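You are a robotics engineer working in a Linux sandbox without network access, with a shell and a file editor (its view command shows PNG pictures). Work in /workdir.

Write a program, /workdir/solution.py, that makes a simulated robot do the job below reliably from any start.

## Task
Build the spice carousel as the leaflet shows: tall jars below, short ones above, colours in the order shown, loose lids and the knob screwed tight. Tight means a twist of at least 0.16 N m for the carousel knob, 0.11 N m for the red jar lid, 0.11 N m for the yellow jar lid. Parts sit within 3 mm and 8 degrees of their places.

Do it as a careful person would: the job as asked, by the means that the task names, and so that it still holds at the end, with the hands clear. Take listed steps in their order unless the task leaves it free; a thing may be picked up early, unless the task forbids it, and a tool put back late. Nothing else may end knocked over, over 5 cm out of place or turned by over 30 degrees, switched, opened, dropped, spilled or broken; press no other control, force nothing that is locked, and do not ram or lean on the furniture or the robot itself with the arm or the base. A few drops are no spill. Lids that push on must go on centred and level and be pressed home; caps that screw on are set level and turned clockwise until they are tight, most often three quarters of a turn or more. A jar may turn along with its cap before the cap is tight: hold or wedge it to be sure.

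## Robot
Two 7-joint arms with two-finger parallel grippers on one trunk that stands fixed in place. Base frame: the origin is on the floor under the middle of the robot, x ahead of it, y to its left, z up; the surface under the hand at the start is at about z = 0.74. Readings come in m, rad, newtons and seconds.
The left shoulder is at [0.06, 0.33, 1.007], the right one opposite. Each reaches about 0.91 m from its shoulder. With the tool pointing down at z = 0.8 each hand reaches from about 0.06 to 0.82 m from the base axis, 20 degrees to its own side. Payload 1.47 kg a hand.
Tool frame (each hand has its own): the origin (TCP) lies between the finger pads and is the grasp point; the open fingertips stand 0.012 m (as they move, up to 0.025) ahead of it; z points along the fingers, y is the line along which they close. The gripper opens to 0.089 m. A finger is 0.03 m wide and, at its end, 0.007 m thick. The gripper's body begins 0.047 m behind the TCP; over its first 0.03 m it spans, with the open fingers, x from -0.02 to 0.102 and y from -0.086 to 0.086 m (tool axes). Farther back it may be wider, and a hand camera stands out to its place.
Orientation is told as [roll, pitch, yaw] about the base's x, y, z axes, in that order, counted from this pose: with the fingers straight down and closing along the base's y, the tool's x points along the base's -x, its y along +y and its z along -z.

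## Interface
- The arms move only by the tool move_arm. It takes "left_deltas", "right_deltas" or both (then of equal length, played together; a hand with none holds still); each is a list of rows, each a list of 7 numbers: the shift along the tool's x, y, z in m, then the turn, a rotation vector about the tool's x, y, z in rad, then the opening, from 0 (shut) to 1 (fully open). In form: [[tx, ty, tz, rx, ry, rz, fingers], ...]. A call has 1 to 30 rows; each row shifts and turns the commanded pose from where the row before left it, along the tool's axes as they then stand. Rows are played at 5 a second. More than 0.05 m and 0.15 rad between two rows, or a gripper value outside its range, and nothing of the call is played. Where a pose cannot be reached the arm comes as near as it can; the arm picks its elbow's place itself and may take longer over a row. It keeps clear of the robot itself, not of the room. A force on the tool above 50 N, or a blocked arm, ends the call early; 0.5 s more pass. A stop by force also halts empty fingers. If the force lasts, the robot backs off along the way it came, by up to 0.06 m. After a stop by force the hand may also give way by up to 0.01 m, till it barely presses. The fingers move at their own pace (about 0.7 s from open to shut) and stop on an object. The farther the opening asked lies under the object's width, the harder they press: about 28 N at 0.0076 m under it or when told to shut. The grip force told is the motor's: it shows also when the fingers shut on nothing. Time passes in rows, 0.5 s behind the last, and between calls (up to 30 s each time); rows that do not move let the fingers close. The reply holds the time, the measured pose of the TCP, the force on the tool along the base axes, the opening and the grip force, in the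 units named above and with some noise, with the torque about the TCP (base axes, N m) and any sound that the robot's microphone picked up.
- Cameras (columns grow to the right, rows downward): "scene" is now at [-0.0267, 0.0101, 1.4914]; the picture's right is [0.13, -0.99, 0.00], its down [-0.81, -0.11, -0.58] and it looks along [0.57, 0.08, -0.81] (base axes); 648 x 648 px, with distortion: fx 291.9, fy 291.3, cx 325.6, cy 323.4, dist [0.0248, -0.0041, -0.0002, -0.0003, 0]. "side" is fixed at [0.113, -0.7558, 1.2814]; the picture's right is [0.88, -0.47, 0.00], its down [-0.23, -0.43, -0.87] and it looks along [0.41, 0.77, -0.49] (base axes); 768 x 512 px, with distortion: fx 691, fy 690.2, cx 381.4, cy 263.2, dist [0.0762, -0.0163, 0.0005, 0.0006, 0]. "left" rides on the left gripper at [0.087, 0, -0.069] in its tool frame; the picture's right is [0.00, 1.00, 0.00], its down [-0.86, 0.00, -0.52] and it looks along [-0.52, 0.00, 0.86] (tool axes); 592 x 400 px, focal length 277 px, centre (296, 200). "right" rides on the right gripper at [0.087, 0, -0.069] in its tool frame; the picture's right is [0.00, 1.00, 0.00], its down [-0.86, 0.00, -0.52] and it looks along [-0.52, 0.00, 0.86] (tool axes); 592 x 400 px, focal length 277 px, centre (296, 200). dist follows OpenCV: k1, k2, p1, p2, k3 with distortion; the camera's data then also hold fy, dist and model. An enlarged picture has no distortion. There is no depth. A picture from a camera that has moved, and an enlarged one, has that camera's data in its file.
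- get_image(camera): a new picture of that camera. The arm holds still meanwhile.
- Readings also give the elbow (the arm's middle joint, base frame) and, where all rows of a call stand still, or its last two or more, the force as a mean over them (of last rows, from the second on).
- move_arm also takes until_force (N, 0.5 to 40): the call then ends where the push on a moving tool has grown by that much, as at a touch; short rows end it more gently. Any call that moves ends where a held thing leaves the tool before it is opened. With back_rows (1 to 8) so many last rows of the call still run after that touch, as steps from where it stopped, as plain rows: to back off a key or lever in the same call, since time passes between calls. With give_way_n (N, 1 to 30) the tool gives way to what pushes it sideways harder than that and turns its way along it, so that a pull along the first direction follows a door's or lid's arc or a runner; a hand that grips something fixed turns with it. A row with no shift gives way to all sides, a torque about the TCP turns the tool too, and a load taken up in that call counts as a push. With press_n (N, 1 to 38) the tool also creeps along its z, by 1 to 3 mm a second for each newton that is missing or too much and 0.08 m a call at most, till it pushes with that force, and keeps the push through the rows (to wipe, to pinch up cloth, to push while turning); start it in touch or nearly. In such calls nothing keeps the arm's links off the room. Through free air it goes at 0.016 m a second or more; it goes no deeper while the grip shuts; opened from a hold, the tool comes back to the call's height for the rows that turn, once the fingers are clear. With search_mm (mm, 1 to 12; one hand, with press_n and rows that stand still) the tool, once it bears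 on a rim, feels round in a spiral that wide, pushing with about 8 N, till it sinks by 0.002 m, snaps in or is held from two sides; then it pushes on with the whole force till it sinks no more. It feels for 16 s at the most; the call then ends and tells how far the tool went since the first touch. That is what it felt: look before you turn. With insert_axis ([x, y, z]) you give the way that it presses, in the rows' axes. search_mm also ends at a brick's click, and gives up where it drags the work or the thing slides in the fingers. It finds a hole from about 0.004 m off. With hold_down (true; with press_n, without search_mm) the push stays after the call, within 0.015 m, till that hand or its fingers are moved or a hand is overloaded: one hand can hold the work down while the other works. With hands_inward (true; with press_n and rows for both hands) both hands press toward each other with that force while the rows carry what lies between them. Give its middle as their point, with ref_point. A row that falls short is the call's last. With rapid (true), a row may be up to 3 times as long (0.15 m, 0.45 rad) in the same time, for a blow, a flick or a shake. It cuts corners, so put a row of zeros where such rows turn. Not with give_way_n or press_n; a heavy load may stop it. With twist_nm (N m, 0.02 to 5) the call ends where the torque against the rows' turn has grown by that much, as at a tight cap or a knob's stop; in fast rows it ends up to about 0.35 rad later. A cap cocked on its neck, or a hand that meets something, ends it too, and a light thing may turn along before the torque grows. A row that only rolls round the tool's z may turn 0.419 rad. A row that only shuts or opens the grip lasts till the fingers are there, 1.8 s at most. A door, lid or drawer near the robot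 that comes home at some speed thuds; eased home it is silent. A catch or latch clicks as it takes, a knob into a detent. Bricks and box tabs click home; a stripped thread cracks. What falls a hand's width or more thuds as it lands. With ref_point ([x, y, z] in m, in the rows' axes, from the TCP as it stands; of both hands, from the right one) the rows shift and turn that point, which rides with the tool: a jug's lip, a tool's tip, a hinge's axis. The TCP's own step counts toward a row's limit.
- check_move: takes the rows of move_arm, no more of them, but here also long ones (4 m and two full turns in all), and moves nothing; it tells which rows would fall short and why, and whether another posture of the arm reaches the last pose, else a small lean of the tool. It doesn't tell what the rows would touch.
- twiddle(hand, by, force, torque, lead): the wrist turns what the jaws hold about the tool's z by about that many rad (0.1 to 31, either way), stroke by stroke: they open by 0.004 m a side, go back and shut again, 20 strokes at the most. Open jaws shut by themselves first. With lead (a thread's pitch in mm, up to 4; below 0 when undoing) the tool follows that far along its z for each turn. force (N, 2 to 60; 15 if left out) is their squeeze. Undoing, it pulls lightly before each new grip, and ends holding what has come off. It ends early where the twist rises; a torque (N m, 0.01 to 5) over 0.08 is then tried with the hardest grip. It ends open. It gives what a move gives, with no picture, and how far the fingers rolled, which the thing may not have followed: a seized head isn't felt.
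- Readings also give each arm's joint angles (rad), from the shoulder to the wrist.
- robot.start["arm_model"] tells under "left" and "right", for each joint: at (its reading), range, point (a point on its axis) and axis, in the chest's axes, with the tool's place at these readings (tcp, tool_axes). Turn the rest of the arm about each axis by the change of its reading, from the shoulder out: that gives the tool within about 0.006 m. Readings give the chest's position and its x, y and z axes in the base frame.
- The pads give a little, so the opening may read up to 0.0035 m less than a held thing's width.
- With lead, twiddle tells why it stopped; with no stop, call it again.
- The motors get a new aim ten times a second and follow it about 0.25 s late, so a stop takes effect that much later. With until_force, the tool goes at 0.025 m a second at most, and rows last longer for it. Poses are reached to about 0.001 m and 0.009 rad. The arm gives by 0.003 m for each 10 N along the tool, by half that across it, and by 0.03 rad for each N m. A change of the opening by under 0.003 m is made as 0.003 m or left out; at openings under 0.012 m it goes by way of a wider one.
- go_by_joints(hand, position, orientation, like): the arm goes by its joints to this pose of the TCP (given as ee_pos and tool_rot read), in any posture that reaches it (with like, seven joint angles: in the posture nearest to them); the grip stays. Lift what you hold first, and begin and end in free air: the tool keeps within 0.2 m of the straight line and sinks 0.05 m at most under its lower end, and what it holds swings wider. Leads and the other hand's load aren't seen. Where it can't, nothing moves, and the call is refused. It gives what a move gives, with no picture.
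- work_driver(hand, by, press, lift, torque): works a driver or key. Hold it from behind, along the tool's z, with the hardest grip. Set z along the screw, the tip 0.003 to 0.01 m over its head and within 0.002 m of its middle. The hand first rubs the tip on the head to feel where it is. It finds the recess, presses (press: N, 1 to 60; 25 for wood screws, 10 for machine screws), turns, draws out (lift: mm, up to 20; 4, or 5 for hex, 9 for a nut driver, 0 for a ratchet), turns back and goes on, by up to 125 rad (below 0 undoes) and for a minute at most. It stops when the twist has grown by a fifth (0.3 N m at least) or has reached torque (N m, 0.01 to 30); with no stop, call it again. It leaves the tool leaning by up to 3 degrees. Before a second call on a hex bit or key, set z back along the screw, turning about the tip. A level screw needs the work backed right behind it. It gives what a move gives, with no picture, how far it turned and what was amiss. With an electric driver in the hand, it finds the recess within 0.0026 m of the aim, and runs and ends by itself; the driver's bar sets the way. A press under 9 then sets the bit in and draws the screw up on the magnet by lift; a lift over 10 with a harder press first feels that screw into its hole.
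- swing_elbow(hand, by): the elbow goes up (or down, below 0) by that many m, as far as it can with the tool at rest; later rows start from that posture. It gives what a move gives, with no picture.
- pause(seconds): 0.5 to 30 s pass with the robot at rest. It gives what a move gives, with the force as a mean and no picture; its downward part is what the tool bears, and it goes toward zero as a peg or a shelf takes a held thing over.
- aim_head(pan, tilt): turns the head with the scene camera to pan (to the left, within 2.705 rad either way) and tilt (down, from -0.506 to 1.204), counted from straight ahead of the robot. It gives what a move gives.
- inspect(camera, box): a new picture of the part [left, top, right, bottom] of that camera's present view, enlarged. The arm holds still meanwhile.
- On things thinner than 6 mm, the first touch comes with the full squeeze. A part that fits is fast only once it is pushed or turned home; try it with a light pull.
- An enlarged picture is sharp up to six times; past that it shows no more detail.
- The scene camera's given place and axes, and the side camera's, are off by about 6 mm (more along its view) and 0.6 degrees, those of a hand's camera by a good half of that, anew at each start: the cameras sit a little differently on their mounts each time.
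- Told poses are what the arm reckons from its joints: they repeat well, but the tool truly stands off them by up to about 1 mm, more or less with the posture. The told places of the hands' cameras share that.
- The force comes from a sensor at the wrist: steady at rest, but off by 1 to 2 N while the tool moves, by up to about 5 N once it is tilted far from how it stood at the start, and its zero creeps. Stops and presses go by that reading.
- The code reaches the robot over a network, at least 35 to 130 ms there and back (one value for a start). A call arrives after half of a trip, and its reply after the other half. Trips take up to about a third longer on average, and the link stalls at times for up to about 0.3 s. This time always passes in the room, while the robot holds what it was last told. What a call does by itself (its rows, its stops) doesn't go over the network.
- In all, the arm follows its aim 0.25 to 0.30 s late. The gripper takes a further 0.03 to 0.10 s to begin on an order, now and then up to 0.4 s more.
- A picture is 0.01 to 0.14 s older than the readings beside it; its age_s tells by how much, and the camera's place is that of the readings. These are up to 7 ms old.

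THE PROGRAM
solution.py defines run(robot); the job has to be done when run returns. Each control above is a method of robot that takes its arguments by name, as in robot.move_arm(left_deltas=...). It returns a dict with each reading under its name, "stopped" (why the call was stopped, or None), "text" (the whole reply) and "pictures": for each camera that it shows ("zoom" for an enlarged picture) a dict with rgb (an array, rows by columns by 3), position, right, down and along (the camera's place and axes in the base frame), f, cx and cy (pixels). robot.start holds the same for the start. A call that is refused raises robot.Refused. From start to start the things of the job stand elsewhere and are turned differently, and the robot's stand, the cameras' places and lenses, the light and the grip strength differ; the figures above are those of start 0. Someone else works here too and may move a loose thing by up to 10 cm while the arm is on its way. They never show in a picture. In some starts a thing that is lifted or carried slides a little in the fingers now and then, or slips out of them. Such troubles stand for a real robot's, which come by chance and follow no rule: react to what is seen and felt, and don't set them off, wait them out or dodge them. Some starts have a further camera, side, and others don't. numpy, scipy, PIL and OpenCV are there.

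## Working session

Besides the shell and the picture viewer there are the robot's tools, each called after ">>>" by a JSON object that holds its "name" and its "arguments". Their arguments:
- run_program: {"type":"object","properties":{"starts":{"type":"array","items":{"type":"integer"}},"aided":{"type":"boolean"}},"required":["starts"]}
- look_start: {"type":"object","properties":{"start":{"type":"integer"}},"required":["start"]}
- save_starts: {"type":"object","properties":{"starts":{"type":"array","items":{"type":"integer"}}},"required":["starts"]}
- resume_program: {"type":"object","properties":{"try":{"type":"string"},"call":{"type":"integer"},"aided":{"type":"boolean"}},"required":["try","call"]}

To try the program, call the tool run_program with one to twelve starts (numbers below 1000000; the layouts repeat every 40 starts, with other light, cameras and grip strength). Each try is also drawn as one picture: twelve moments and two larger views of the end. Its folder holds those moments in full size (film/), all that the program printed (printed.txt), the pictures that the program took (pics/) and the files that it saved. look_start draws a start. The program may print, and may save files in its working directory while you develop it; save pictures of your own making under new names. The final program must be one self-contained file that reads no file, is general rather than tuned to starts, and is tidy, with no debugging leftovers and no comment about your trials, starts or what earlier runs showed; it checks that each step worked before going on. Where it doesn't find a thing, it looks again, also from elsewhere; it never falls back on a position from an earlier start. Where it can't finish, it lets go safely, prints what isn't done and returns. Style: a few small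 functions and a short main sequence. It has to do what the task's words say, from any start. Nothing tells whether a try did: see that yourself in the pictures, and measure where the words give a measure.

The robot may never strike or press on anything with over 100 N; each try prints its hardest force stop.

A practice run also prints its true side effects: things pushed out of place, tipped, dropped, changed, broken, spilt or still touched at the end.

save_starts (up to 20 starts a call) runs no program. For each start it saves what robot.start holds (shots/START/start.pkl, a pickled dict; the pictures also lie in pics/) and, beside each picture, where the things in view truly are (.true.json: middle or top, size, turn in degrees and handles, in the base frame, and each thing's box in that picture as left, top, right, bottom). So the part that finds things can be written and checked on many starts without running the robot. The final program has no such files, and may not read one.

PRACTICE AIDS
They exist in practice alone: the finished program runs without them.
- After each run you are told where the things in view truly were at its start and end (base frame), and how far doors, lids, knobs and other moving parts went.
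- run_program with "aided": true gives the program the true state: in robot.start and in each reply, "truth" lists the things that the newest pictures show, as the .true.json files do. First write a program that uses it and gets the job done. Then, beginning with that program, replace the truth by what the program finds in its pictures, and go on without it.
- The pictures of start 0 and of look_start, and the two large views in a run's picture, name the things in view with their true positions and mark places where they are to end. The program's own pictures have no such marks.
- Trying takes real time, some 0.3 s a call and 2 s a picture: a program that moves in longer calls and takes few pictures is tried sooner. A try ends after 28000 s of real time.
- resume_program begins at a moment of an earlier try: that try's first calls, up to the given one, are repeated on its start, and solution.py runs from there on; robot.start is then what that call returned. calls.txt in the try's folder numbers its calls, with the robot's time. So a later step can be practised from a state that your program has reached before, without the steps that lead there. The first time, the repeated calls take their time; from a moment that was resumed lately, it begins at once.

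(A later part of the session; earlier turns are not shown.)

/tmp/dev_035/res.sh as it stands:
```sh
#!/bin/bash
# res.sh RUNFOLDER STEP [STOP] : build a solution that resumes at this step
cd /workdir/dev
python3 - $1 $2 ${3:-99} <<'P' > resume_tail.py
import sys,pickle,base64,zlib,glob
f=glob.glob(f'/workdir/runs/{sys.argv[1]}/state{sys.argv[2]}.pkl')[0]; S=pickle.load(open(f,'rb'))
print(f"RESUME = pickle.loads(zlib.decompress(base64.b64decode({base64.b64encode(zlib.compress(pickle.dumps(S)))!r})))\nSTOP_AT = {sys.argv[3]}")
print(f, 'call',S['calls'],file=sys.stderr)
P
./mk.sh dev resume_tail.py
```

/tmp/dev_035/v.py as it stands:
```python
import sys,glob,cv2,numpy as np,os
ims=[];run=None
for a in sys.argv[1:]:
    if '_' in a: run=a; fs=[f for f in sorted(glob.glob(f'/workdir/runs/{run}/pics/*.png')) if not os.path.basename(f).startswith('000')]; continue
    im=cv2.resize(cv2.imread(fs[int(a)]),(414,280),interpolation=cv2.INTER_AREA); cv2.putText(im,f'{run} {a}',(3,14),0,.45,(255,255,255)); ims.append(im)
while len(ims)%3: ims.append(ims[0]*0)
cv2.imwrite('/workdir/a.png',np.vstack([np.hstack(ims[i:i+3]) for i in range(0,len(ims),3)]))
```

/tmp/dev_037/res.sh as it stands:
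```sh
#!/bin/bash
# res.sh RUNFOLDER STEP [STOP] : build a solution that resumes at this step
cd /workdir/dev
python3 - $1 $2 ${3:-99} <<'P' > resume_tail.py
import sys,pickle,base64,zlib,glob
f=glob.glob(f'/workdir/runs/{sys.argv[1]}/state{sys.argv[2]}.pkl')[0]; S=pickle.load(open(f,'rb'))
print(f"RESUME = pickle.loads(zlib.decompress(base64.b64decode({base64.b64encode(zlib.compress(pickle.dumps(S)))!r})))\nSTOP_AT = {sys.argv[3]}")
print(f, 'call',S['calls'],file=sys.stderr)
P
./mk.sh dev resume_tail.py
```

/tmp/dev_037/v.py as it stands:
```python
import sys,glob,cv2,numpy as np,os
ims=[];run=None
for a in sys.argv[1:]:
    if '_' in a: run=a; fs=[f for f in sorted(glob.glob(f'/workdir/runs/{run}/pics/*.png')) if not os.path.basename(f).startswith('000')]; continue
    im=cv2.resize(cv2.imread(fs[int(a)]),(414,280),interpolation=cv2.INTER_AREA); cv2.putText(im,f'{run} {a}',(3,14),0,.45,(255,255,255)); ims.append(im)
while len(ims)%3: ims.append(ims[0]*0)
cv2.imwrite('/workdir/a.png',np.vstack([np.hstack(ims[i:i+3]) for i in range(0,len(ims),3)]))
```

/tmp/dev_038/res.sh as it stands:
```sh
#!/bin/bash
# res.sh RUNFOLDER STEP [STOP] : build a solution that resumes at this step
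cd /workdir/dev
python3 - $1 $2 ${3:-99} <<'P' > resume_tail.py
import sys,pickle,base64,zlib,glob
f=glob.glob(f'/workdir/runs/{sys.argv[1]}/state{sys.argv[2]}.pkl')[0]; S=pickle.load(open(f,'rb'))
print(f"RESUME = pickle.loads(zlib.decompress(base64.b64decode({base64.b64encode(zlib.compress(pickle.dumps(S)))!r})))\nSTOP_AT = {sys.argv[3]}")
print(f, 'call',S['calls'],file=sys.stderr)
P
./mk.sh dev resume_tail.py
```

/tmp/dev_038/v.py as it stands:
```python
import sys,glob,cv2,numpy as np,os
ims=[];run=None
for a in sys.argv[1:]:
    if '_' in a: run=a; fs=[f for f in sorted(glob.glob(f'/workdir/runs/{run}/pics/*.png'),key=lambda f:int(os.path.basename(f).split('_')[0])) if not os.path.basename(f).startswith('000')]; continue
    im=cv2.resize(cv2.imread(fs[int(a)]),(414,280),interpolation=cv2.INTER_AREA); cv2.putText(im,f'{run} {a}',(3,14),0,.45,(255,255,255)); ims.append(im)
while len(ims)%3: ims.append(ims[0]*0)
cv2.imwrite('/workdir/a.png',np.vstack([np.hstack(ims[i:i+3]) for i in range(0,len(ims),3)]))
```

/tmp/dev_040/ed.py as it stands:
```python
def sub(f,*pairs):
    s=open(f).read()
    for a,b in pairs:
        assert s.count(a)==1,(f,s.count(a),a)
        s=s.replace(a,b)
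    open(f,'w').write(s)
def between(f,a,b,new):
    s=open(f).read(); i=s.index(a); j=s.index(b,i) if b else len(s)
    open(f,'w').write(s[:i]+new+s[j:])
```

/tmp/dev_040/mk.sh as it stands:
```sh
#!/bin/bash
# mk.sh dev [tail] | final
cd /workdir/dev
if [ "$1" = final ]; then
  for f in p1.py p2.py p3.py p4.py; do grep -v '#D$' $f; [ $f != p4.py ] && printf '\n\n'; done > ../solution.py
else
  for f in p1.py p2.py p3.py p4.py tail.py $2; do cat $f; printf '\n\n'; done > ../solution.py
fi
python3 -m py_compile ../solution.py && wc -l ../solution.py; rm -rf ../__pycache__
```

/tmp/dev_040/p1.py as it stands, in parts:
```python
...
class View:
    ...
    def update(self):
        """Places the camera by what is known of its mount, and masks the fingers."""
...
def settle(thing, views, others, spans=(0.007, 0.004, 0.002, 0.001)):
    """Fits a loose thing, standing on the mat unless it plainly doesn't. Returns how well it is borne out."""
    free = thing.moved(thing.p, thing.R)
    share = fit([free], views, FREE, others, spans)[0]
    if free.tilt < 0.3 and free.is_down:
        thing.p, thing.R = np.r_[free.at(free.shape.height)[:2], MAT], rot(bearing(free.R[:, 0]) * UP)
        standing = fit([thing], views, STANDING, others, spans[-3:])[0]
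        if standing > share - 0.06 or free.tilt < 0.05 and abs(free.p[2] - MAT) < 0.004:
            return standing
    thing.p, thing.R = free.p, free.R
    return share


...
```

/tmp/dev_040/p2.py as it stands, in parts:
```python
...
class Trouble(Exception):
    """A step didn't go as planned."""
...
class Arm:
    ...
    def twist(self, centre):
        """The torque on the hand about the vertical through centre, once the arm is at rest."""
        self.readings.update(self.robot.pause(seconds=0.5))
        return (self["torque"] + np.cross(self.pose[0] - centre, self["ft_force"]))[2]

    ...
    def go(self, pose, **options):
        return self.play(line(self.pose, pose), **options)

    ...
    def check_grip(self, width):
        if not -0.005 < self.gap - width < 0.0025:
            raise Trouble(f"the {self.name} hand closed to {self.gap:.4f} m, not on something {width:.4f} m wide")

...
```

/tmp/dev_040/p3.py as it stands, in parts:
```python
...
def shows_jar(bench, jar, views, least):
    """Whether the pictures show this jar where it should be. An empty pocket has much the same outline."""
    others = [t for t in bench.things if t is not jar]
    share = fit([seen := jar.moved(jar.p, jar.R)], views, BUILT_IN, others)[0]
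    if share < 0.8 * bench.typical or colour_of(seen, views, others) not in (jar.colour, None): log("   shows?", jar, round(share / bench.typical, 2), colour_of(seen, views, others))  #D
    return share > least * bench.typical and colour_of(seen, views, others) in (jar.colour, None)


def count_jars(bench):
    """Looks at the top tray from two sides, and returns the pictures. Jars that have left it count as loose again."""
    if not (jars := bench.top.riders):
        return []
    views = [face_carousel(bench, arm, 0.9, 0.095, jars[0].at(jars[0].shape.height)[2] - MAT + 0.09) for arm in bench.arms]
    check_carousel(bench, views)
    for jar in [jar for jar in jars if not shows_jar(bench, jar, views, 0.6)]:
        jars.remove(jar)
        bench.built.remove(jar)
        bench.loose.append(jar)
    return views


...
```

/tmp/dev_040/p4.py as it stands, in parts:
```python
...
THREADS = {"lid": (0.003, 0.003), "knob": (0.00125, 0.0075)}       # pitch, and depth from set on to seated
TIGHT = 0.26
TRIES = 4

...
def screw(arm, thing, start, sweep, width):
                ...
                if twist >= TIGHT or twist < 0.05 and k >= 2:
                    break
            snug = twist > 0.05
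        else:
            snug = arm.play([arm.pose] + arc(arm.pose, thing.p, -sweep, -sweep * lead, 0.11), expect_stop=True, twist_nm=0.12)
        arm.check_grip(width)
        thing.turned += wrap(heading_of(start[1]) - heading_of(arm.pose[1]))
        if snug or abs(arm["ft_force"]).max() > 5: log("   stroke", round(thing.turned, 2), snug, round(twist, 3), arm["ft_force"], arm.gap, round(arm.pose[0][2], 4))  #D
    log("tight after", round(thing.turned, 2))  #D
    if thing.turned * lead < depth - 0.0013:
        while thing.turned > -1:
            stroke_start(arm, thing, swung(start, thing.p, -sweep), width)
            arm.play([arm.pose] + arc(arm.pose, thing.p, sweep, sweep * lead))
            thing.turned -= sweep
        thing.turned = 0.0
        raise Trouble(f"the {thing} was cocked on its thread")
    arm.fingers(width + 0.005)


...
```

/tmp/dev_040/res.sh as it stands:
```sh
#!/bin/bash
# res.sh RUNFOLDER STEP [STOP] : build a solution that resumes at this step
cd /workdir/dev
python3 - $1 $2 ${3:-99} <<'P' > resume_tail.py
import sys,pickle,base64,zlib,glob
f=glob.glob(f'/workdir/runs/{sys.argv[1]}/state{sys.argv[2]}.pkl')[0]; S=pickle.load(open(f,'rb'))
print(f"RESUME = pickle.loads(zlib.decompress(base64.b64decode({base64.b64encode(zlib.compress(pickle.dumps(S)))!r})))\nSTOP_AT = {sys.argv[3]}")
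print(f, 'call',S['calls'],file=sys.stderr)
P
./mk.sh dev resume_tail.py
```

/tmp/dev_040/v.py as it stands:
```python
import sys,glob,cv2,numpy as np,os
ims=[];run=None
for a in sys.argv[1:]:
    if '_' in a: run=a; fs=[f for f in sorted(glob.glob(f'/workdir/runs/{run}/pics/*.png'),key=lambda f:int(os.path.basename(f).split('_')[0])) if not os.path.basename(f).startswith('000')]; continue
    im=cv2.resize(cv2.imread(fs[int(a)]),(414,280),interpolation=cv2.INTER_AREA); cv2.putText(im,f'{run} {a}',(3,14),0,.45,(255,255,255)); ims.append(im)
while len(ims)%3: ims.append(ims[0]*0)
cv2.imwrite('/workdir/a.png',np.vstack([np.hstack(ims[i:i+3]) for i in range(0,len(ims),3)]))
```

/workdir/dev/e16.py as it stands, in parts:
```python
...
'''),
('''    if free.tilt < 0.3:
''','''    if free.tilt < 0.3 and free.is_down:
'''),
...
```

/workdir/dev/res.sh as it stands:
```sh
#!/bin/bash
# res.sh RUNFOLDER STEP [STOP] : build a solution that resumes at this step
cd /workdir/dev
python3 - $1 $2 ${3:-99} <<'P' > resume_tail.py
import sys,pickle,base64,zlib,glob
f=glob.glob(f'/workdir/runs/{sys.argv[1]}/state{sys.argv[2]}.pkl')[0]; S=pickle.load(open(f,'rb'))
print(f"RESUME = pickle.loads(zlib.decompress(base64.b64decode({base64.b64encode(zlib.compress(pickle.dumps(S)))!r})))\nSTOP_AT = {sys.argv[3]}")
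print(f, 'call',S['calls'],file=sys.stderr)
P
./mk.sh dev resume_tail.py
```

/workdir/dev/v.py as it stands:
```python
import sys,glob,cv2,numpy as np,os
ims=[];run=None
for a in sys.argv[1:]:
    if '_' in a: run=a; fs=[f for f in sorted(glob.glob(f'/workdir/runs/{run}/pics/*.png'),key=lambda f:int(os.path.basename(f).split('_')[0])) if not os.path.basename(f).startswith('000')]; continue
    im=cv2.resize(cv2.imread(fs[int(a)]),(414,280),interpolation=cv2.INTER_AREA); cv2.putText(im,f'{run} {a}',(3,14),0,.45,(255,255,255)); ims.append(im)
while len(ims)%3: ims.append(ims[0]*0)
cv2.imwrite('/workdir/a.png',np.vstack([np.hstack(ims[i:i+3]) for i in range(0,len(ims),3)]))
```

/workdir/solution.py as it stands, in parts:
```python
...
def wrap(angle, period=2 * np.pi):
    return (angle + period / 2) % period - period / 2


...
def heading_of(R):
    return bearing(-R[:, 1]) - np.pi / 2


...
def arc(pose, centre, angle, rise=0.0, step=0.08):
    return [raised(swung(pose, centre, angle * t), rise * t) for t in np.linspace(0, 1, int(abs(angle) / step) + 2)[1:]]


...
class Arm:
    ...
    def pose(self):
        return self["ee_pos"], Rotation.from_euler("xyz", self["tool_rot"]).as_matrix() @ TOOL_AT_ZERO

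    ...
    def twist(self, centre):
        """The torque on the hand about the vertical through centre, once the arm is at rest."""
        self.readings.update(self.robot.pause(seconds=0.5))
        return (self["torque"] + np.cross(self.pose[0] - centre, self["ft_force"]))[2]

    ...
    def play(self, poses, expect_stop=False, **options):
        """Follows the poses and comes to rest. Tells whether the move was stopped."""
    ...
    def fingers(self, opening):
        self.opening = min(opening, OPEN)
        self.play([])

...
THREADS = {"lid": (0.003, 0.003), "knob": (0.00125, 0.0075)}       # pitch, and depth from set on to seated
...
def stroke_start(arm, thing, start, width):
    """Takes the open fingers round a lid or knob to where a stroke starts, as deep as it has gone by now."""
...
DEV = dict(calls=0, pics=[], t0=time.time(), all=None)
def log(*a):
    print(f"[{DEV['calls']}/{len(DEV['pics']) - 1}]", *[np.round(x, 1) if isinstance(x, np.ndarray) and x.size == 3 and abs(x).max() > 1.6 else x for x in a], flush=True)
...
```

```bash
cd /workdir/dev; ./res.sh 040_start51 26 27; cat >> ../solution.py <<'E'

def screw(arm, thing, start, sweep, width):
    pitch, depth = THREADS[thing.kind]
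    lead = pitch / (2 * np.pi)
    def tw(): return round(float((arm["torque"] + np.cross(arm.pose[0] - thing.p, arm["ft_force"]))[2]), 3)
    def series(n): return [round(float(arm.twist(thing.p)), 3) for _ in range(n)]
    def count():
        thing.turned += wrap(heading_of(start[1]) - heading_of(arm.pose[1]))
    def probe(name, angle, step, **kw):
        stroke_start(arm, thing, start, width)
        idle = series(3)
        stopped = arm.play([arm.pose] + arc(arm.pose, thing.p, -angle, 0, step), expect_stop=True, **kw)
        went = wrap(heading_of(start[1]) - heading_of(arm.pose[1]))
        log(name, "turned", round(thing.turned, 2), "went", round(went, 3), "stopped", stopped, "idle", idle, "now", tw(), series(4), arm["ft_force"], arm["grasp_force"], arm.readings["stopped"] if stopped and not DEV.get('said') else '')
        DEV['said'] = DEV.get('said') or stopped
        count()
    while thing.turned < 33:
        stroke_start(arm, thing, start, width)
        arm.play([arm.pose] + arc(arm.pose, thing.p, -sweep, -sweep * lead, 0.11), expect_stop=True)
        count()
    for nm in (0.05, 0.08, 0.12):
        probe(f"free {nm}", 0.3, 0.03, twist_nm=nm)
    while thing.turned < 36.9:
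        probe("run", 0.6, 0.03, twist_nm=0.12)
    for nm in (0.12, 0.12, 0.16, 0.16, 0.2, 0.2, 0.25, 0.3, 0.35, 0.4):
        probe(f"slow {nm}", 0.3, 0.03, twist_nm=nm)
    probe("plain slow", 0.3, 0.03)
    probe("plain slower", 0.15, 0.01)
    probe("plain fast", 0.3, 0.1)
    for nm in (0.2, 0.3, 0.4):
        probe(f"fast {nm}", 0.4, 0.1, twist_nm=nm)
    for nm in (0.1, 0.15, 0.2, 0.25, 0.3, 0.35):
        probe(f"undo {nm}", -0.25, 0.02, twist_nm=nm)
    arm.fingers(width + 0.005)
E
```

```text
1805 ../solution.py/workdir/runs/040_start51/state26.pkl call 989
```

>>> {"name": "resume_program", "arguments": {"try": "040_start51", "call": 989}}

```text
start 51: the program ran to its end; ended at 2162 s after 395 calls; force stops 0; side effects: none; picture: runs/041_start51/film.png
truly, at the start (base frame, m): carousel foot middle [0.73, 0.074, 0.831], turned -90.0 degrees; glide ring middle [0.581, 0.078, 0.75], turned -89.0 degrees; spacer sleeve middle [0.514, -0.079, 0.781], turned 98.0 degrees; carousel tray middle [0.763, 0.329, 0.761], turned -153.0 degrees; paprika jar middle [0.599, 0.354, 0.787], turned 169.0 degrees; cumin jar middle [0.588, 0.273, 0.787], turned -125.0 degrees; oregano jar middle [0.503, 0.154, 0.788], turned -113.0 degrees; salt jar middle [0.518, 0.471, 0.788], turned 126.0 degrees; pepper jar middle [0.497, 0.221, 0.788], turned -6.0 degrees; garlic jar middle [0.504, 0.331, 0.788], turned 8.0 degrees; carousel tray middle [0.741, -0.141, 0.761], turned -90.0 degrees; chili jar middle [0.545, -0.31, 0.772], turned 33.0 degrees; turmeric jar middle [0.5, -0.229, 0.773], turned -97.0 degrees; coriander jar middle [0.615, -0.151, 0.773], turned 87.0 degrees; thyme jar middle [0.625, -0.322, 0.773], turned 47.0 degrees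; cloves jar middle [0.493, -0.146, 0.773], turned -91.0 degrees
truly, at the end (base frame, m): carousel foot middle [0.73, 0.074, 0.831], turned -90.0 degrees; glide ring middle [0.73, 0.074, 0.768], turned 49.0 degrees; spacer sleeve middle [0.73, 0.074, 0.837], turned 88.0 degrees; carousel tray middle [0.73, 0.074, 0.787], turned 61.0 degrees; paprika jar middle [0.681, 0.045, 0.818], turned -155.0 degrees; cumin jar middle [0.731, 0.017, 0.818], turned -58.0 degrees; oregano jar middle [0.782, 0.047, 0.819], turned 135.0 degrees; salt jar middle [0.779, 0.105, 0.819], turned -39.0 degrees; pepper jar middle [0.729, 0.132, 0.819], turned -140.0 degrees; garlic jar middle [0.68, 0.102, 0.819], turned -103.0 degrees; carousel tray middle [0.729, 0.075, 0.887], turned 180.0 degrees; chili jar middle [0.678, 0.046, 0.903], turned -55.0 degrees; turmeric jar middle [0.73, 0.017, 0.904], turned 168.0 degrees; coriander jar middle [0.779, 0.047, 0.904], turned 37.0 degrees; thyme jar middle [0.779, 0.105, 0.904], turned 13.0 degrees; cloves jar middle [0.728, 0.132, 0.904], turned -172.0 degrees
DONE troubles 0 resurveys 0
```

```bash
cd /workdir; grep -E "turned|!" runs/041_start51/log.txt | cut -c1-260
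```

```text
[1081/0] free 0.05 turned 33.01 went 0.296 stopped False idle [-0.033, -0.022, -0.044] now -0.084 [-0.077, -0.1, -0.089, -0.1] [ 2.   1.7 -0.3] 21.8 
[1090/0] free 0.08 turned 33.3 went 0.303 stopped False idle [-0.042, -0.032, -0.043] now -0.097 [-0.107, -0.097, -0.096, -0.107] [ 1.8  1.2 -0.4] 21.8 
[1101/0] free 0.12 turned 33.61 went 0.292 stopped False idle [-0.01, -0.021, -0.032] now -0.122 [-0.113, -0.103, -0.125, -0.124] [0.8 4.  0.1] 21.7 
[1111/0] run turned 33.9 went 0.608 stopped False idle [-0.042, -0.032, -0.032] now -0.134 [-0.135, -0.124, -0.125, -0.135] [ 3.1 -0.9 -0.4] 21.8 
[1123/0] run turned 34.51 went 0.603 stopped False idle [-0.02, -0.042, -0.041] now -0.131 [-0.121, -0.121, -0.132, -0.132] [ 5.6 -0.5 -0.3] 22.3 
[1134/0] run turned 35.11 went 0.603 stopped False idle [-0.03, -0.03, -0.041] now -0.113 [-0.153, -0.164, -0.154, -0.154] [ 3.4 -1.  -0.5] 22.4 
[1144/0] run turned 35.71 went 0.601 stopped False idle [-0.022, -0.011, -0.033] now -0.133 [-0.184, -0.162, -0.164, -0.174] [ 3.  -1.  -0.1] 21.7 
[1154/0] run turned 36.31 went 0.6 stopped False idle [-0.012, -0.011, -0.021] now -0.166 [-0.174, -0.185, -0.175, -0.163] [ 2.6 -1.  -0.4] 21.8 
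[1163/0] slow 0.12 turned 36.91 went 0.293 stopped False idle [-0.032, -0.033, -0.032] now -0.029 [-0.029, -0.029, -0.039, -0.028] [ 1.8  1.3 -0.1] 22.1 
[1172/0] slow 0.12 turned 37.21 went 0.07 stopped True idle [-0.033, -0.044, -0.033] now -0.115 [-0.144, -0.155, -0.144, -0.143] [1.8 1.2 0.2] 22.4 None
[1184/0] slow 0.16 turned 37.27 went 0.068 stopped True idle [-0.021, -0.021, -0.011] now -0.085 [-0.106, -0.106, -0.107, -0.118] [1.6 1.8 0.1] 21.5 
[1193/0] slow 0.16 turned 37.34 went 0.076 stopped True idle [-0.02, -0.02, -0.021] now -0.085 [-0.105, -0.115, -0.116, -0.105] [ 1.7  1.3 -0.4] 22.0 
[1202/0] slow 0.2 turned 37.42 went 0.115 stopped True idle [-0.043, -0.043, -0.043] now -0.148 [-0.147, -0.147, -0.147, -0.146] [1.6 1.4 0.2] 21.7 
[1214/0] slow 0.2 turned 37.53 went 0.149 stopped True idle [-0.044, -0.044, -0.055] now -0.088 [-0.09, -0.078, -0.066, -0.089] [1.5 1.5 0.3] 22.4 
[1225/0] slow 0.25 turned 37.68 went 0.286 stopped False idle [-0.011, -0.022, -0.011] now 0.162 [0.111, 0.111, 0.101, 0.193] [ 1.7  1.1 -0.3] 22.0 
[1235/0] slow 0.3 turned 37.97 went 0.285 stopped False idle [-0.044, -0.044, -0.033] now 0.163 [0.093, 0.104, 0.061, 0.063] [ 1.4  1.2 -0.3] 21.8 
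[1245/0] slow 0.35 turned 38.26 went 0.285 stopped False idle [-0.033, -0.044, -0.044] now 0.14 [0.14, 0.151, 0.061, 0.06] [ 1.4  1.4 -0.1] 21.8 
[1255/0] slow 0.4 turned 38.54 went 0.292 stopped False idle [-0.032, -0.033, -0.032] now 0.15 [0.13, 0.071, 0.091, 0.051] [ 1.5  1.4 -0.3] 21.3 
[1264/0] plain slow turned 38.84 went 0.295 stopped False idle [-0.033, -0.022, -0.044] now 0.2 [0.141, 0.122, 0.064, 0.072] [1.4 1.2 0. ] 21.7 
[1273/0] plain slower turned 39.14 went 0.146 stopped False idle [-0.032, -0.054, -0.043] now 0.119 [0.065, 0.055, 0.033, 0.044] [1.7 1.5 0.1] 22.1 
[1284/0] plain fast turned 39.29 went 0.297 stopped False idle [-0.012, -0.034, -0.023] now 0.168 [0.075, 0.046, 0.046, 0.036] [ 1.7  0.8 -0.1] 21.7 
[1293/0] fast 0.2 turned 39.58 went 0.356 stopped True idle [0.02, -0.0, -0.0] now -0.335 [-0.311, -0.341, -0.362, -0.291] [ 1.1  1.5 -0.1] 22.2 
[1305/0] fast 0.3 turned 39.94 went 0.393 stopped False idle [-0.046, -0.045, -0.035] now 0.096 [0.07, 0.063, -0.008, -0.018] [ 1.5  1.1 -0.3] 21.5 
[1316/0] fast 0.4 turned 40.34 went 0.395 stopped False idle [-0.023, -0.022, -0.033] now 0.076 [0.125, 0.095, 0.065, 0.034] [1.4 1.9 0.1] 22.1 
[1328/0] undo 0.1 turned 40.73 went -0.018 stopped True idle [-0.035, -0.035, -0.034] now 0.271 [0.206, 0.268, 0.206, 0.286] [2.5 0.7 0. ] 21.8 
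[1337/0] undo 0.15 turned 40.72 went -0.007 stopped True idle [-0.011, -0.022, -0.032] now 0.236 [0.142, 0.191, 0.213, 0.141] [1.8 0.9 0.3] 21.8 
[1346/0] undo 0.2 turned 40.71 went -0.105 stopped True idle [-0.032, -0.032, -0.032] now 0.048 [0.058, 0.059, 0.069, 0.069] [1.8 1.4 0.4] 21.9 
[1355/0] undo 0.25 turned 40.6 went -0.13 stopped True idle [-0.034, -0.023, -0.023] now 0.059 [0.051, 0.051, 0.061, 0.051] [2.3 1.5 0.7] 21.6 
[1365/0] undo 0.3 turned 40.47 went -0.237 stopped False idle [-0.045, -0.044, -0.044] now -0.291 [-0.228, -0.237, -0.264, -0.212] [0.3 4.  0.4] 22.1 
[1375/0] undo 0.35 turned 40.24 went -0.241 stopped False idle [-0.033, -0.043, -0.033] now -0.225 [-0.244, -0.136, -0.139, -0.118] [1.  3.8 1. ] 22.0 
```

```bash
cd /workdir/dev; grep -il "crack" ../runs/*/log.txt | head -3; cat > e19.py <<'E'
from ed import *
sub('p2.py', ('''        """The torque on the hand about the vertical through centre, once the arm is at rest."""
        self.readings.update(self.robot.pause(seconds=0.5))
''', '''        """The torque on the hand about the vertical through centre. Its zero changes with the hand's pose."""
'''))
sub('p4.py', ("TIGHT = 0.26\n", "TIGHT = 0.2\n"))
between('p4.py', 'def screw(arm', '    log("tight after"', '''def stroke(arm, thing, angle, step, width, **options):
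    """Turns a lid or knob clockwise by an angle and lets go. Returns whether the twist stopped it, and that twist."""
    heading, lead = heading_of(arm.pose[1]), THREADS[thing.kind][0] / (2 * np.pi)
    stopped = arm.play([arm.pose] + arc(arm.pose, thing.p, -angle, -angle * lead, step), expect_stop=True, **options)
    arm.check_grip(width)
    thing.turned += wrap(heading - heading_of(arm.pose[1]))
    twist = arm.twist(thing.p)
    arm.fingers(width + 0.005)
    log("   stroke", round(thing.turned, 2), round(angle, 2), stopped, round(twist - arm.twist(thing.p), 3), arm["ft_force"], round(arm.pose[0][2], 4)) if stopped or abs(angle) < 0.26 or abs(twist - arm.twist(thing.p)) > 0.06 else 0  #D
    return stopped, twist - arm.twist(thing.p)


def screw(arm, thing, start, sweep, width):
    """Turns a lid or knob till it is tight: in whole strokes while it runs freely, then in short and slow ones."""
    pitch, depth = THREADS[thing.kind]
    lead, firm, snug = pitch / (2 * np.pi), 0, False
    while firm < 2:
        if thing.turned * lead > depth + 0.004:
            thing.turned = 0.0
            raise Trouble(f"the {thing} doesn't come tight")
        stroke_start(arm, thing, start, width)
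        angle, step, limit = (0.25, 0.03, 0.32) if snug else (sweep, 0.11, 0.14)
        stopped, twist = stroke(arm, thing, angle, step, width, twist_nm=limit)
        firm = (firm + (stopped or twist > TIGHT)) * snug
        snug = stopped or twist > 0.08
''')
sub('p4.py', ('''            arm.play([arm.pose] + arc(arm.pose, thing.p, sweep, sweep * lead))
            thing.turned -= sweep
''', '''            stroke(arm, thing, -sweep, 0.08, width)
'''), ('''        raise Trouble(f"the {thing} was cocked on its thread")
    arm.fingers(width + 0.005)
''', '''        raise Trouble(f"the {thing} was cocked on its thread")
'''))
E
python3 e19.py; sed -n '/^def stroke_start/,/^def gather_crew/p' p4.py; ./res.sh 040_start51 26 28
```

```text
def stroke_start(arm, thing, start, width):
    """Takes the open fingers round a lid or knob to where a stroke starts, as deep as it has gone by now."""
    pitch, depth = THREADS[thing.kind]
    arm.opening, pose = width + 0.005, raised(start, -np.clip(thing.turned / (2 * np.pi) * pitch, 0, depth))
    arm.play([arm.pose] + arc(arm.pose, thing.p, wrap(heading_of(pose[1]) - heading_of(arm.pose[1])), step=0.14))
    arm.settle_at(pose, 0.0007)
    arm.opening = 0.0


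def stroke(arm, thing, angle, step, width, **options):
    """Turns a lid or knob clockwise by an angle and lets go. Returns whether the twist stopped it, and that twist."""
    heading, lead = heading_of(arm.pose[1]), THREADS[thing.kind][0] / (2 * np.pi)
    stopped = arm.play([arm.pose] + arc(arm.pose, thing.p, -angle, -angle * lead, step), expect_stop=True, **options)
    arm.check_grip(width)
    thing.turned += wrap(heading - heading_of(arm.pose[1]))
    twist = arm.twist(thing.p)
    arm.fingers(width + 0.005)
    log("   stroke", round(thing.turned, 2), round(angle, 2), stopped, round(twist - arm.twist(thing.p), 3), arm["ft_force"], round(arm.pose[0][2], 4)) if stopped or abs(angle) < 0.26 or abs(twist - arm.twist(thing.p)) > 0.06 else 0  #D
    return stopped, twist - arm.twist(thing.p)


def screw(arm, thing, start, sweep, width):
    """Turns a lid or knob till it is tight: in whole strokes while it runs freely, then in short and slow ones."""
    pitch, depth = THREADS[thing.kind]
    lead, firm, snug = pitch / (2 * np.pi), 0, False
    while firm < 2:
        if thing.turned * lead > depth + 0.004:
            thing.turned = 0.0
            raise Trouble(f"the {thing} doesn't come tight")
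        stroke_start(arm, thing, start, width)
        angle, step, limit = (0.25, 0.03, 0.32) if snug else (sweep, 0.11, 0.14)
        stopped, twist = stroke(arm, thing, angle, step, width, twist_nm=limit)
        firm = (firm + (stopped or twist > TIGHT)) * snug
        snug = stopped or twist > 0.08
    log("tight after", round(thing.turned, 2))  #D
    if thing.turned * lead < depth - 0.0013:
        while thing.turned > -1:
            stroke_start(arm, thing, swung(start, thing.p, -sweep), width)
            stroke(arm, thing, -sweep, 0.08, width)
        thing.turned = 0.0
        raise Trouble(f"the {thing} was cocked on its thread")


def gather_crew(bench, tray, jar, lid):
1804 ../solution.py/workdir/runs/040_start51/state26.pkl call 989
```

>>> {"name": "resume_program", "arguments": {"try": "040_start51", "call": 989}}

```text
start 51: the program ran to its end; ended at 1833 s after 164 calls; force stops 0; side effects: none; picture: runs/042_start51/film.png
truly, at the start (base frame, m): carousel foot middle [0.73, 0.074, 0.831], turned -90.0 degrees; glide ring middle [0.581, 0.078, 0.75], turned -89.0 degrees; spacer sleeve middle [0.514, -0.079, 0.781], turned 98.0 degrees; carousel tray middle [0.763, 0.329, 0.761], turned -153.0 degrees; paprika jar middle [0.599, 0.354, 0.787], turned 169.0 degrees; cumin jar middle [0.588, 0.273, 0.787], turned -125.0 degrees; oregano jar middle [0.503, 0.154, 0.788], turned -113.0 degrees; salt jar middle [0.518, 0.471, 0.788], turned 126.0 degrees; pepper jar middle [0.497, 0.221, 0.788], turned -6.0 degrees; garlic jar middle [0.504, 0.331, 0.788], turned 8.0 degrees; carousel tray middle [0.741, -0.141, 0.761], turned -90.0 degrees; chili jar middle [0.545, -0.31, 0.772], turned 33.0 degrees; turmeric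 jar middle [0.5, -0.229, 0.773], turned -97.0 degrees; coriander jar middle [0.615, -0.151, 0.773], turned 87.0 degrees; thyme jar middle [0.625, -0.322, 0.773], turned 47.0 degrees; cloves jar middle [0.493, -0.146, 0.773], turned -91.0 degrees
truly, at the end (base frame, m): carousel foot middle [0.73, 0.074, 0.831], turned -90.0 degrees; spacer sleeve middle [0.73, 0.073, 0.837], turned 88.0 degrees; carousel tray middle [0.73, 0.074, 0.787], turned 62.0 degrees; paprika jar middle [0.681, 0.044, 0.818], turned -155.0 degrees; cumin jar middle [0.731, 0.017, 0.818], turned -58.0 degrees; oregano jar middle [0.782, 0.047, 0.819], turned 135.0 degrees; pepper jar middle [0.729, 0.132, 0.819], turned -139.0 degrees; garlic jar middle [0.68, 0.101, 0.819], turned -103.0 degrees; carousel tray middle [0.73, 0.074, 0.887], turned -180.0 degrees; chili jar middle [0.678, 0.045, 0.903], turned -54.0 degrees; turmeric jar middle [0.731, 0.017, 0.904], turned 168.0 degrees; coriander jar middle [0.78, 0.047, 0.904], turned 37.0 degrees; thyme jar middle [0.779, 0.105, 0.904], turned 13.0 degrees; cloves jar middle [0.728, 0.132, 0.904], turned -172.0 degrees; ginger jar middle [0.678, 0.103, 0.904], turned 75.0 degrees; carousel knob middle [0.73, 0.074, 0.932], turned 170.0 degrees
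DONE troubles 0 resurveys 0
```

```bash
cd /workdir; cut -c1-130 runs/042_start51/log.txt | tail -22
```

```text
[994/0]    refit wood tray 0.98 [-0.1 -0.2] 0.2 [0.7297 0.0747 0.872 ] [0.003 0.008] -2.603
[1005/0]    stroke 3.15 1.57 True 0.018 [ 0.8  1.  -0.4] 0.9716
[1009/0]    stroke 3.39 0.25 False 0.029 [ 1.7  1.3 -0.2] 0.9718
[1033/0]    stroke 12.81 1.57 False 0.072 [ 1.   1.1 -0.4] 0.969
[1041/0]    stroke 15.95 1.57 False 0.072 [ 1.1  0.9 -0.4] 0.9697
[1106/0]    stroke 37.25 1.57 True -0.224 [ 1.7  1.6 -0.1] 0.9658
[1110/0]    stroke 37.49 0.25 False 0.141 [ 1.7  1.4 -0.3] 0.9651
[1116/0]    stroke 37.74 0.25 False 0.201 [1.8 1.3 0. ] 0.9655
[1120/0]    stroke 37.82 0.25 True -0.005 [1.8 1.4 0. ] 0.9651
[1120/0] tight after 37.82
== 27 last check of the colours call 1123 clock 1789.9 real 188
[1128/1]    refit wood tray 0.89 [ 0.6 -0.2] 0.5 [0.7304 0.0747 0.772 ] [-0.    -0.003] -2.587
[1128/1]    refit wood tray 0.9 [-0.1  0.1] -0.0 [0.7296 0.0748 0.872 ] [0.001 0.007] -2.615
[1128/1] offset 0.028
[1128/1] turn 0.028 by white short jar left 2
[1133/2]    refit wood tray 1.13 [-0.1 -0.5] -1.0 [0.7295 0.0743 0.872 ] [0.003 0.008] -2.609
[1133/2]    refit white short jar 1.09 [0.9 1.4] -1.0 [0.6795 0.1036 0.8769] [-0.018  0.023] -2.608
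[1143/3]    refit wood tray 1.12 [-0.  -0.1] -0.4 [0.7295 0.0742 0.872 ] [0.001 0.009] -2.599
[1148/4]    refit wood tray 0.89 [ 1.3 -0.2] 0.1 [0.7308 0.0742 0.772 ] [-0.     0.005] -2.578
[1148/4]    refit wood tray 0.96 [-0.3  0.3] -0.4 [0.7293 0.0745 0.872 ] [ 0.001 -0.006] -2.591
[1148/4] offset 0.013
DONE troubles 0 resurveys 0
```

```bash
cd /workdir; grep -B8 -A8 "^Trouble" runs/040_start47/log.txt | cut -c1-150; grep -B5 -A8 "^Trouble" runs/040_start45/log.txt | grep -v refit | cut -c1-170; grep -h "shows?" runs/040_*/log.txt | cut -c1-80
```

```text
[905/100]    stroke 6.32 True 0.193 [ 0.7 -1.2  1.8] 0.0428 0.9487
[912/100]    stroke 6.36 True 0.404 [ 1.6 -0.4  0.1] 0.0428 0.949
[912/100] tight after 6.36
[921/101]    refit wood tray 0.98 [-0.5  1.1] 1.3 [0.6856 0.0567 0.872 ] [-0.003 -0.001] -2.912
[921/101]    refit red short jar 1.03 [ 1.2 -0.1] 0.8 [0.6284 0.0442 0.8768] [0.004 0.   ] -2.912
== 23 short jars call 923 clock 1349.1 real 1146
[933/103]    refit wood tray 0.75 [-0. -1.] 1.0 [0.6856 0.0557 0.872 ] [0.003 0.007] -2.925
[933/103]    shows? black short jar 0.6 black
Trouble: a jar has left its pocket
[938/103] resurvey
[962/115]    refit wood tray 0.83 [ 1.1 -0. ] 1.0 [0.6866 0.0557 0.872 ] [-0.002  0.005] -2.929
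[973/117]    refit wood tray 0.78 [-0.8  0.2] 1.6 [0.6859 0.0559 0.872 ] [ 0.003 -0.003] -2.93
[973/117]    confirm wood knob 0.95 [-4.3 -3.7 -1.8] 1.445 wood
[973/117] costs black -1.00
== 24 colours over each other call 973 clock 1420.8 real 1179
[978/118]    refit wood tray 0.98 [-1.   0.5] -0.3 [0.6847 0.0562 0.772 ] [ 0.03  -0.011] 2.972
[978/118]    refit wood tray 1.06 [-0.5  0.8] -0.8 [0.6854 0.0567 0.872 ] [ 0.004 -0.003] -2.926
== 4 tall jars call 141 clock 218.0 real 268
[141/27] costs black 0.20 green inf yellow 0.89 red 0.96
[141/27] take black tall jar [0.597 0.472 0.788] left hold 0 head 0.26 -0.28 cost 0.0 0.01
Trouble: the left arm was stopped: stopped in row 2 (left hand): the held thing left the tool; the commanded pose is now the measured one
[159/28] resurvey
[194/42]    confirm black tall jar 0.72 [ 4.8 -0.7 -6. ] 0.012 black
[194/42] costs black 0.27 green inf yellow 0.85 red 0.91
[194/42] set aside black tall jar [0.6038 0.4701 0.8151] -> [0.5   0.16  0.788] 0.0
[194/42] take black tall jar [0.6038 0.4701 0.8151] left hold 0 head 0.27 -0.26 cost 0.02 0.0
[210/45]    confirm black tall jar 0.9 [  0.4   0.1 -10.7] 0.005 black
--
== 19 short jars call 805 clock 1145.6 real 913
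[805/103] costs red 0.34 black 1.32
[805/103] take red open short jar [ 0.7215 -0.2952  0.772 ] right hold 1 head 0.26 1.2 cost 0.0 0.07
Trouble: the right arm was stopped: stopped in row 8 (right hand): the held thing left the tool; the commanded pose is now the measured one
[823/104] resurvey
[858/118]    confirm red open short jar 0.23 [ 0.2057 -0.1052 -0.5825] 0.064 red
[858/118] costs red inf black 1.32
[858/118] take black short jar [ 0.6176 -0.3851  0.773 ] right hold 3 head 0.26 1.19 cost 0.01 0.99
Trouble: the right arm was stopped: stopped in row 8 (right hand): the held thing left the tool; the commanded pose is now the measured one
[878/119] resurvey
[913/133]    confirm black short jar 0.13 [-1.2 -3.6 -3.3] 0.033 white
[913/133] costs red inf black 1.33
[913/133] take black short jar [ 0.6624 -0.2963  0.773 ] right hold 3 head 0.26 1.19 cost 0.0 0.99
[929/135]    in hand 0.93 [ 0.2 -0.1  0. ] 0.0429
[1167/161]    shows? black short jar 0.73 black
[598/80]    shows? red tall jar 0.79 red
[950/116]    shows? black short jar 0.74 black
[137/27]    shows? red open tall jar 0.78 None
[567/65]    shows? black tall jar 0.77 black
[567/65]    shows? blue tall jar 0.73 blue
[933/103]    shows? black short jar 0.6 black
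[714/83]    shows? red open short jar 0.75 None
[582/76]    shows? red tall jar 0.66 red
```

```bash
cd /workdir; sed -n '/\[159\/28\]/,/== 5/p' runs/040_start45/log.txt | cut -c1-170; python3 dev/v.py 040_start47 102 103
```

```text
[159/28] resurvey
[183/40]    refit wood tray 1.02 [ 0.1 -0.1] 0.3 [0.7353 0.0416 0.772 ] [-0.04   0.003] -1.326
[194/42]    refit wood tray 1.05 [-0.2 -0. ] 0.7 [0.7351 0.0416 0.772 ] [-0.037  0.008] -1.328
[194/42]    confirm black tall jar 0.72 [ 4.8 -0.7 -6. ] 0.012 black
[194/42] costs black 0.27 green inf yellow 0.85 red 0.91
[194/42] set aside black tall jar [0.6038 0.4701 0.8151] -> [0.5   0.16  0.788] 0.0
[194/42] take black tall jar [0.6038 0.4701 0.8151] left hold 0 head 0.27 -0.26 cost 0.02 0.0
[210/45]    confirm black tall jar 0.9 [  0.4   0.1 -10.7] 0.005 black
[222/46]    in hand 1.15 [ -0.3  -0.1 -16.1] 0.042
[227/46]    lowered True [ 0.4382 -0.1278 -0.0141] [ 0.3 -0.3  1.1]
[231/47]    confirm black tall jar 1.12 [-1.9  1.  -0.1] 0.0 black
[231/47] take black tall jar [0.4989 0.1611 0.788 ] left hold 0 head -0.26 -0.28 cost 0.0 0.01
[248/49]    in hand 1.08 [ 0.3 -0.1  0.4] 0.0425
[248/49]    refit wood tray 1.17 [0.  0.5] 0.7 [0.7351 0.0421 0.772 ] [-0.037  0.002] -1.327
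[252/49]    lowered False [ 0.607   0.0146 -0.0724] [-0.7  0.2  1.9]
[256/50]    refit wood tray 1.11 [ 0.3 -0.5] 0.8 [0.7354 0.0416 0.772 ] [-0.047  0.008] -1.326
[256/50]    refit black tall jar 1.12 [1.8 1.9] 0.4 [0.6813 0.0594 0.7742] [-0.063 -0.014] -1.325
== 5 tall jars call 256 clock 373.4 real 367
```

View /workdir/a.png

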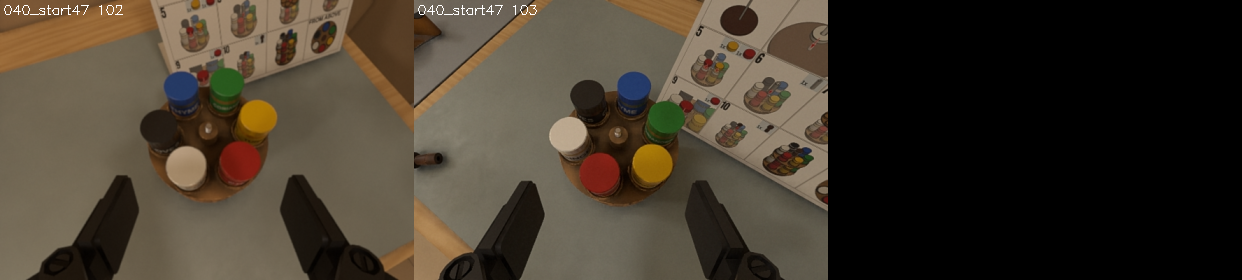

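```bash
cd /workdir/dev; cat > e20.py <<'E'
from ed import *
sub('p1.py', ('''    if free.tilt < 0.3 and free.is_down:
''', '''    if free.tilt < 0.3:
'''), ('''        if standing > share - 0.06 or free.tilt''', '''        if standing > share + (-0.06 if free.is_down else 0.08) or free.tilt'''))
sub('p3.py', ("if not shows_jar(bench, jar, views, 0.6)]", "if not shows_jar(bench, jar, views, 0.45)]"))
E
python3 e20.py; ./mk.sh dev
cat off.py | head -40
```

```text
1800 ../solution.py
import sys,glob,pickle,os
src=''.join(open('/workdir/dev/'+f).read()+'\n\n' for f in ('p1.py','p2.py','p3.py','p4.py','tail.py'))
exec(compile(src,'sol','exec'))
class Fake:
    start={}
    class Refused(Exception): pass
    def check_move(self,**k): return {'text':'every row is in reach'}
def load(run,step):
    global RUN
    RUN=glob.glob(f'/workdir/runs/{run}')[0]
    bench,first,steps=begin(Fake(),pickle.load(open(f'{RUN}/state{step}.pkl','rb'))); globals()['bench']=bench
    bench.park=lambda arm: None
    return bench,steps
def find(name): return [t for t in bench.things if name in str(t)]
def why(arm,pose,gap,without=()):
    q=[(str(t),round(float(room(pose,gap,t.skin).min()),2)) for t in bench.things if t not in without]+[('leaf',room(pose,gap,bench.leaflet).min()),('clutter',room(pose,gap,bench.clutter).min())]
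    h=(pose[0][2]+box_corners(hand_boxes(gap))@pose[1][2]).min(1).reshape(2,-1).min(0)-MAT
    print(arm.name,'head',round(heading_of(pose[1]),2),'slack',round(arm.slack(pose),3),'roll',round(arm.roll(pose),2),'low',round(h[:2].min()*1000,1),round(h[2:].min()*1000,1),[x for x in q if x[1]<2])
def view_of(i):
    call,name,p,R,gap,pic,mount,mat=pickle.load(open(RUN+'/pics.pkl','rb'))[i]
    fs=[f for f in sorted(glob.glob(RUN+'/pics/*.png'),key=lambda f:int(os.path.basename(f).split('_')[0])) if not os.path.basename(f).startswith('000')]
    fs=fs[-len(pickle.load(open(RUN+'/pics.pkl','rb'))):]
    pic=dict(pic,rgb=cv2.imread(fs[i])[...,::-1].copy()); c=Camera(); c.mount,c.mat=mount,mat
    v=View(pic,c,p,R,gap); v.rgb=pic['rgb']; v.file=fs[i]; return v
def draw(v,things,sc=2,mask=True):
    im=v.rgb[...,::-1].copy()
    if mask: im[cv2.morphologyEx(v.clear,cv2.MORPH_GRADIENT,np.ones((2,2)))>0]=(255,0,255)
    im=cv2.resize(im,None,fx=sc,fy=sc,interpolation=cv2.INTER_CUBIC)
    for t in things:
        P,_=t.outline(v.p,things); P=P[v.shows(P)]
        for u in (v.project(P)+0.5)*sc: cv2.circle(im,(int(u[0]),int(u[1])),0,(0,255,0),2)
    return im
```

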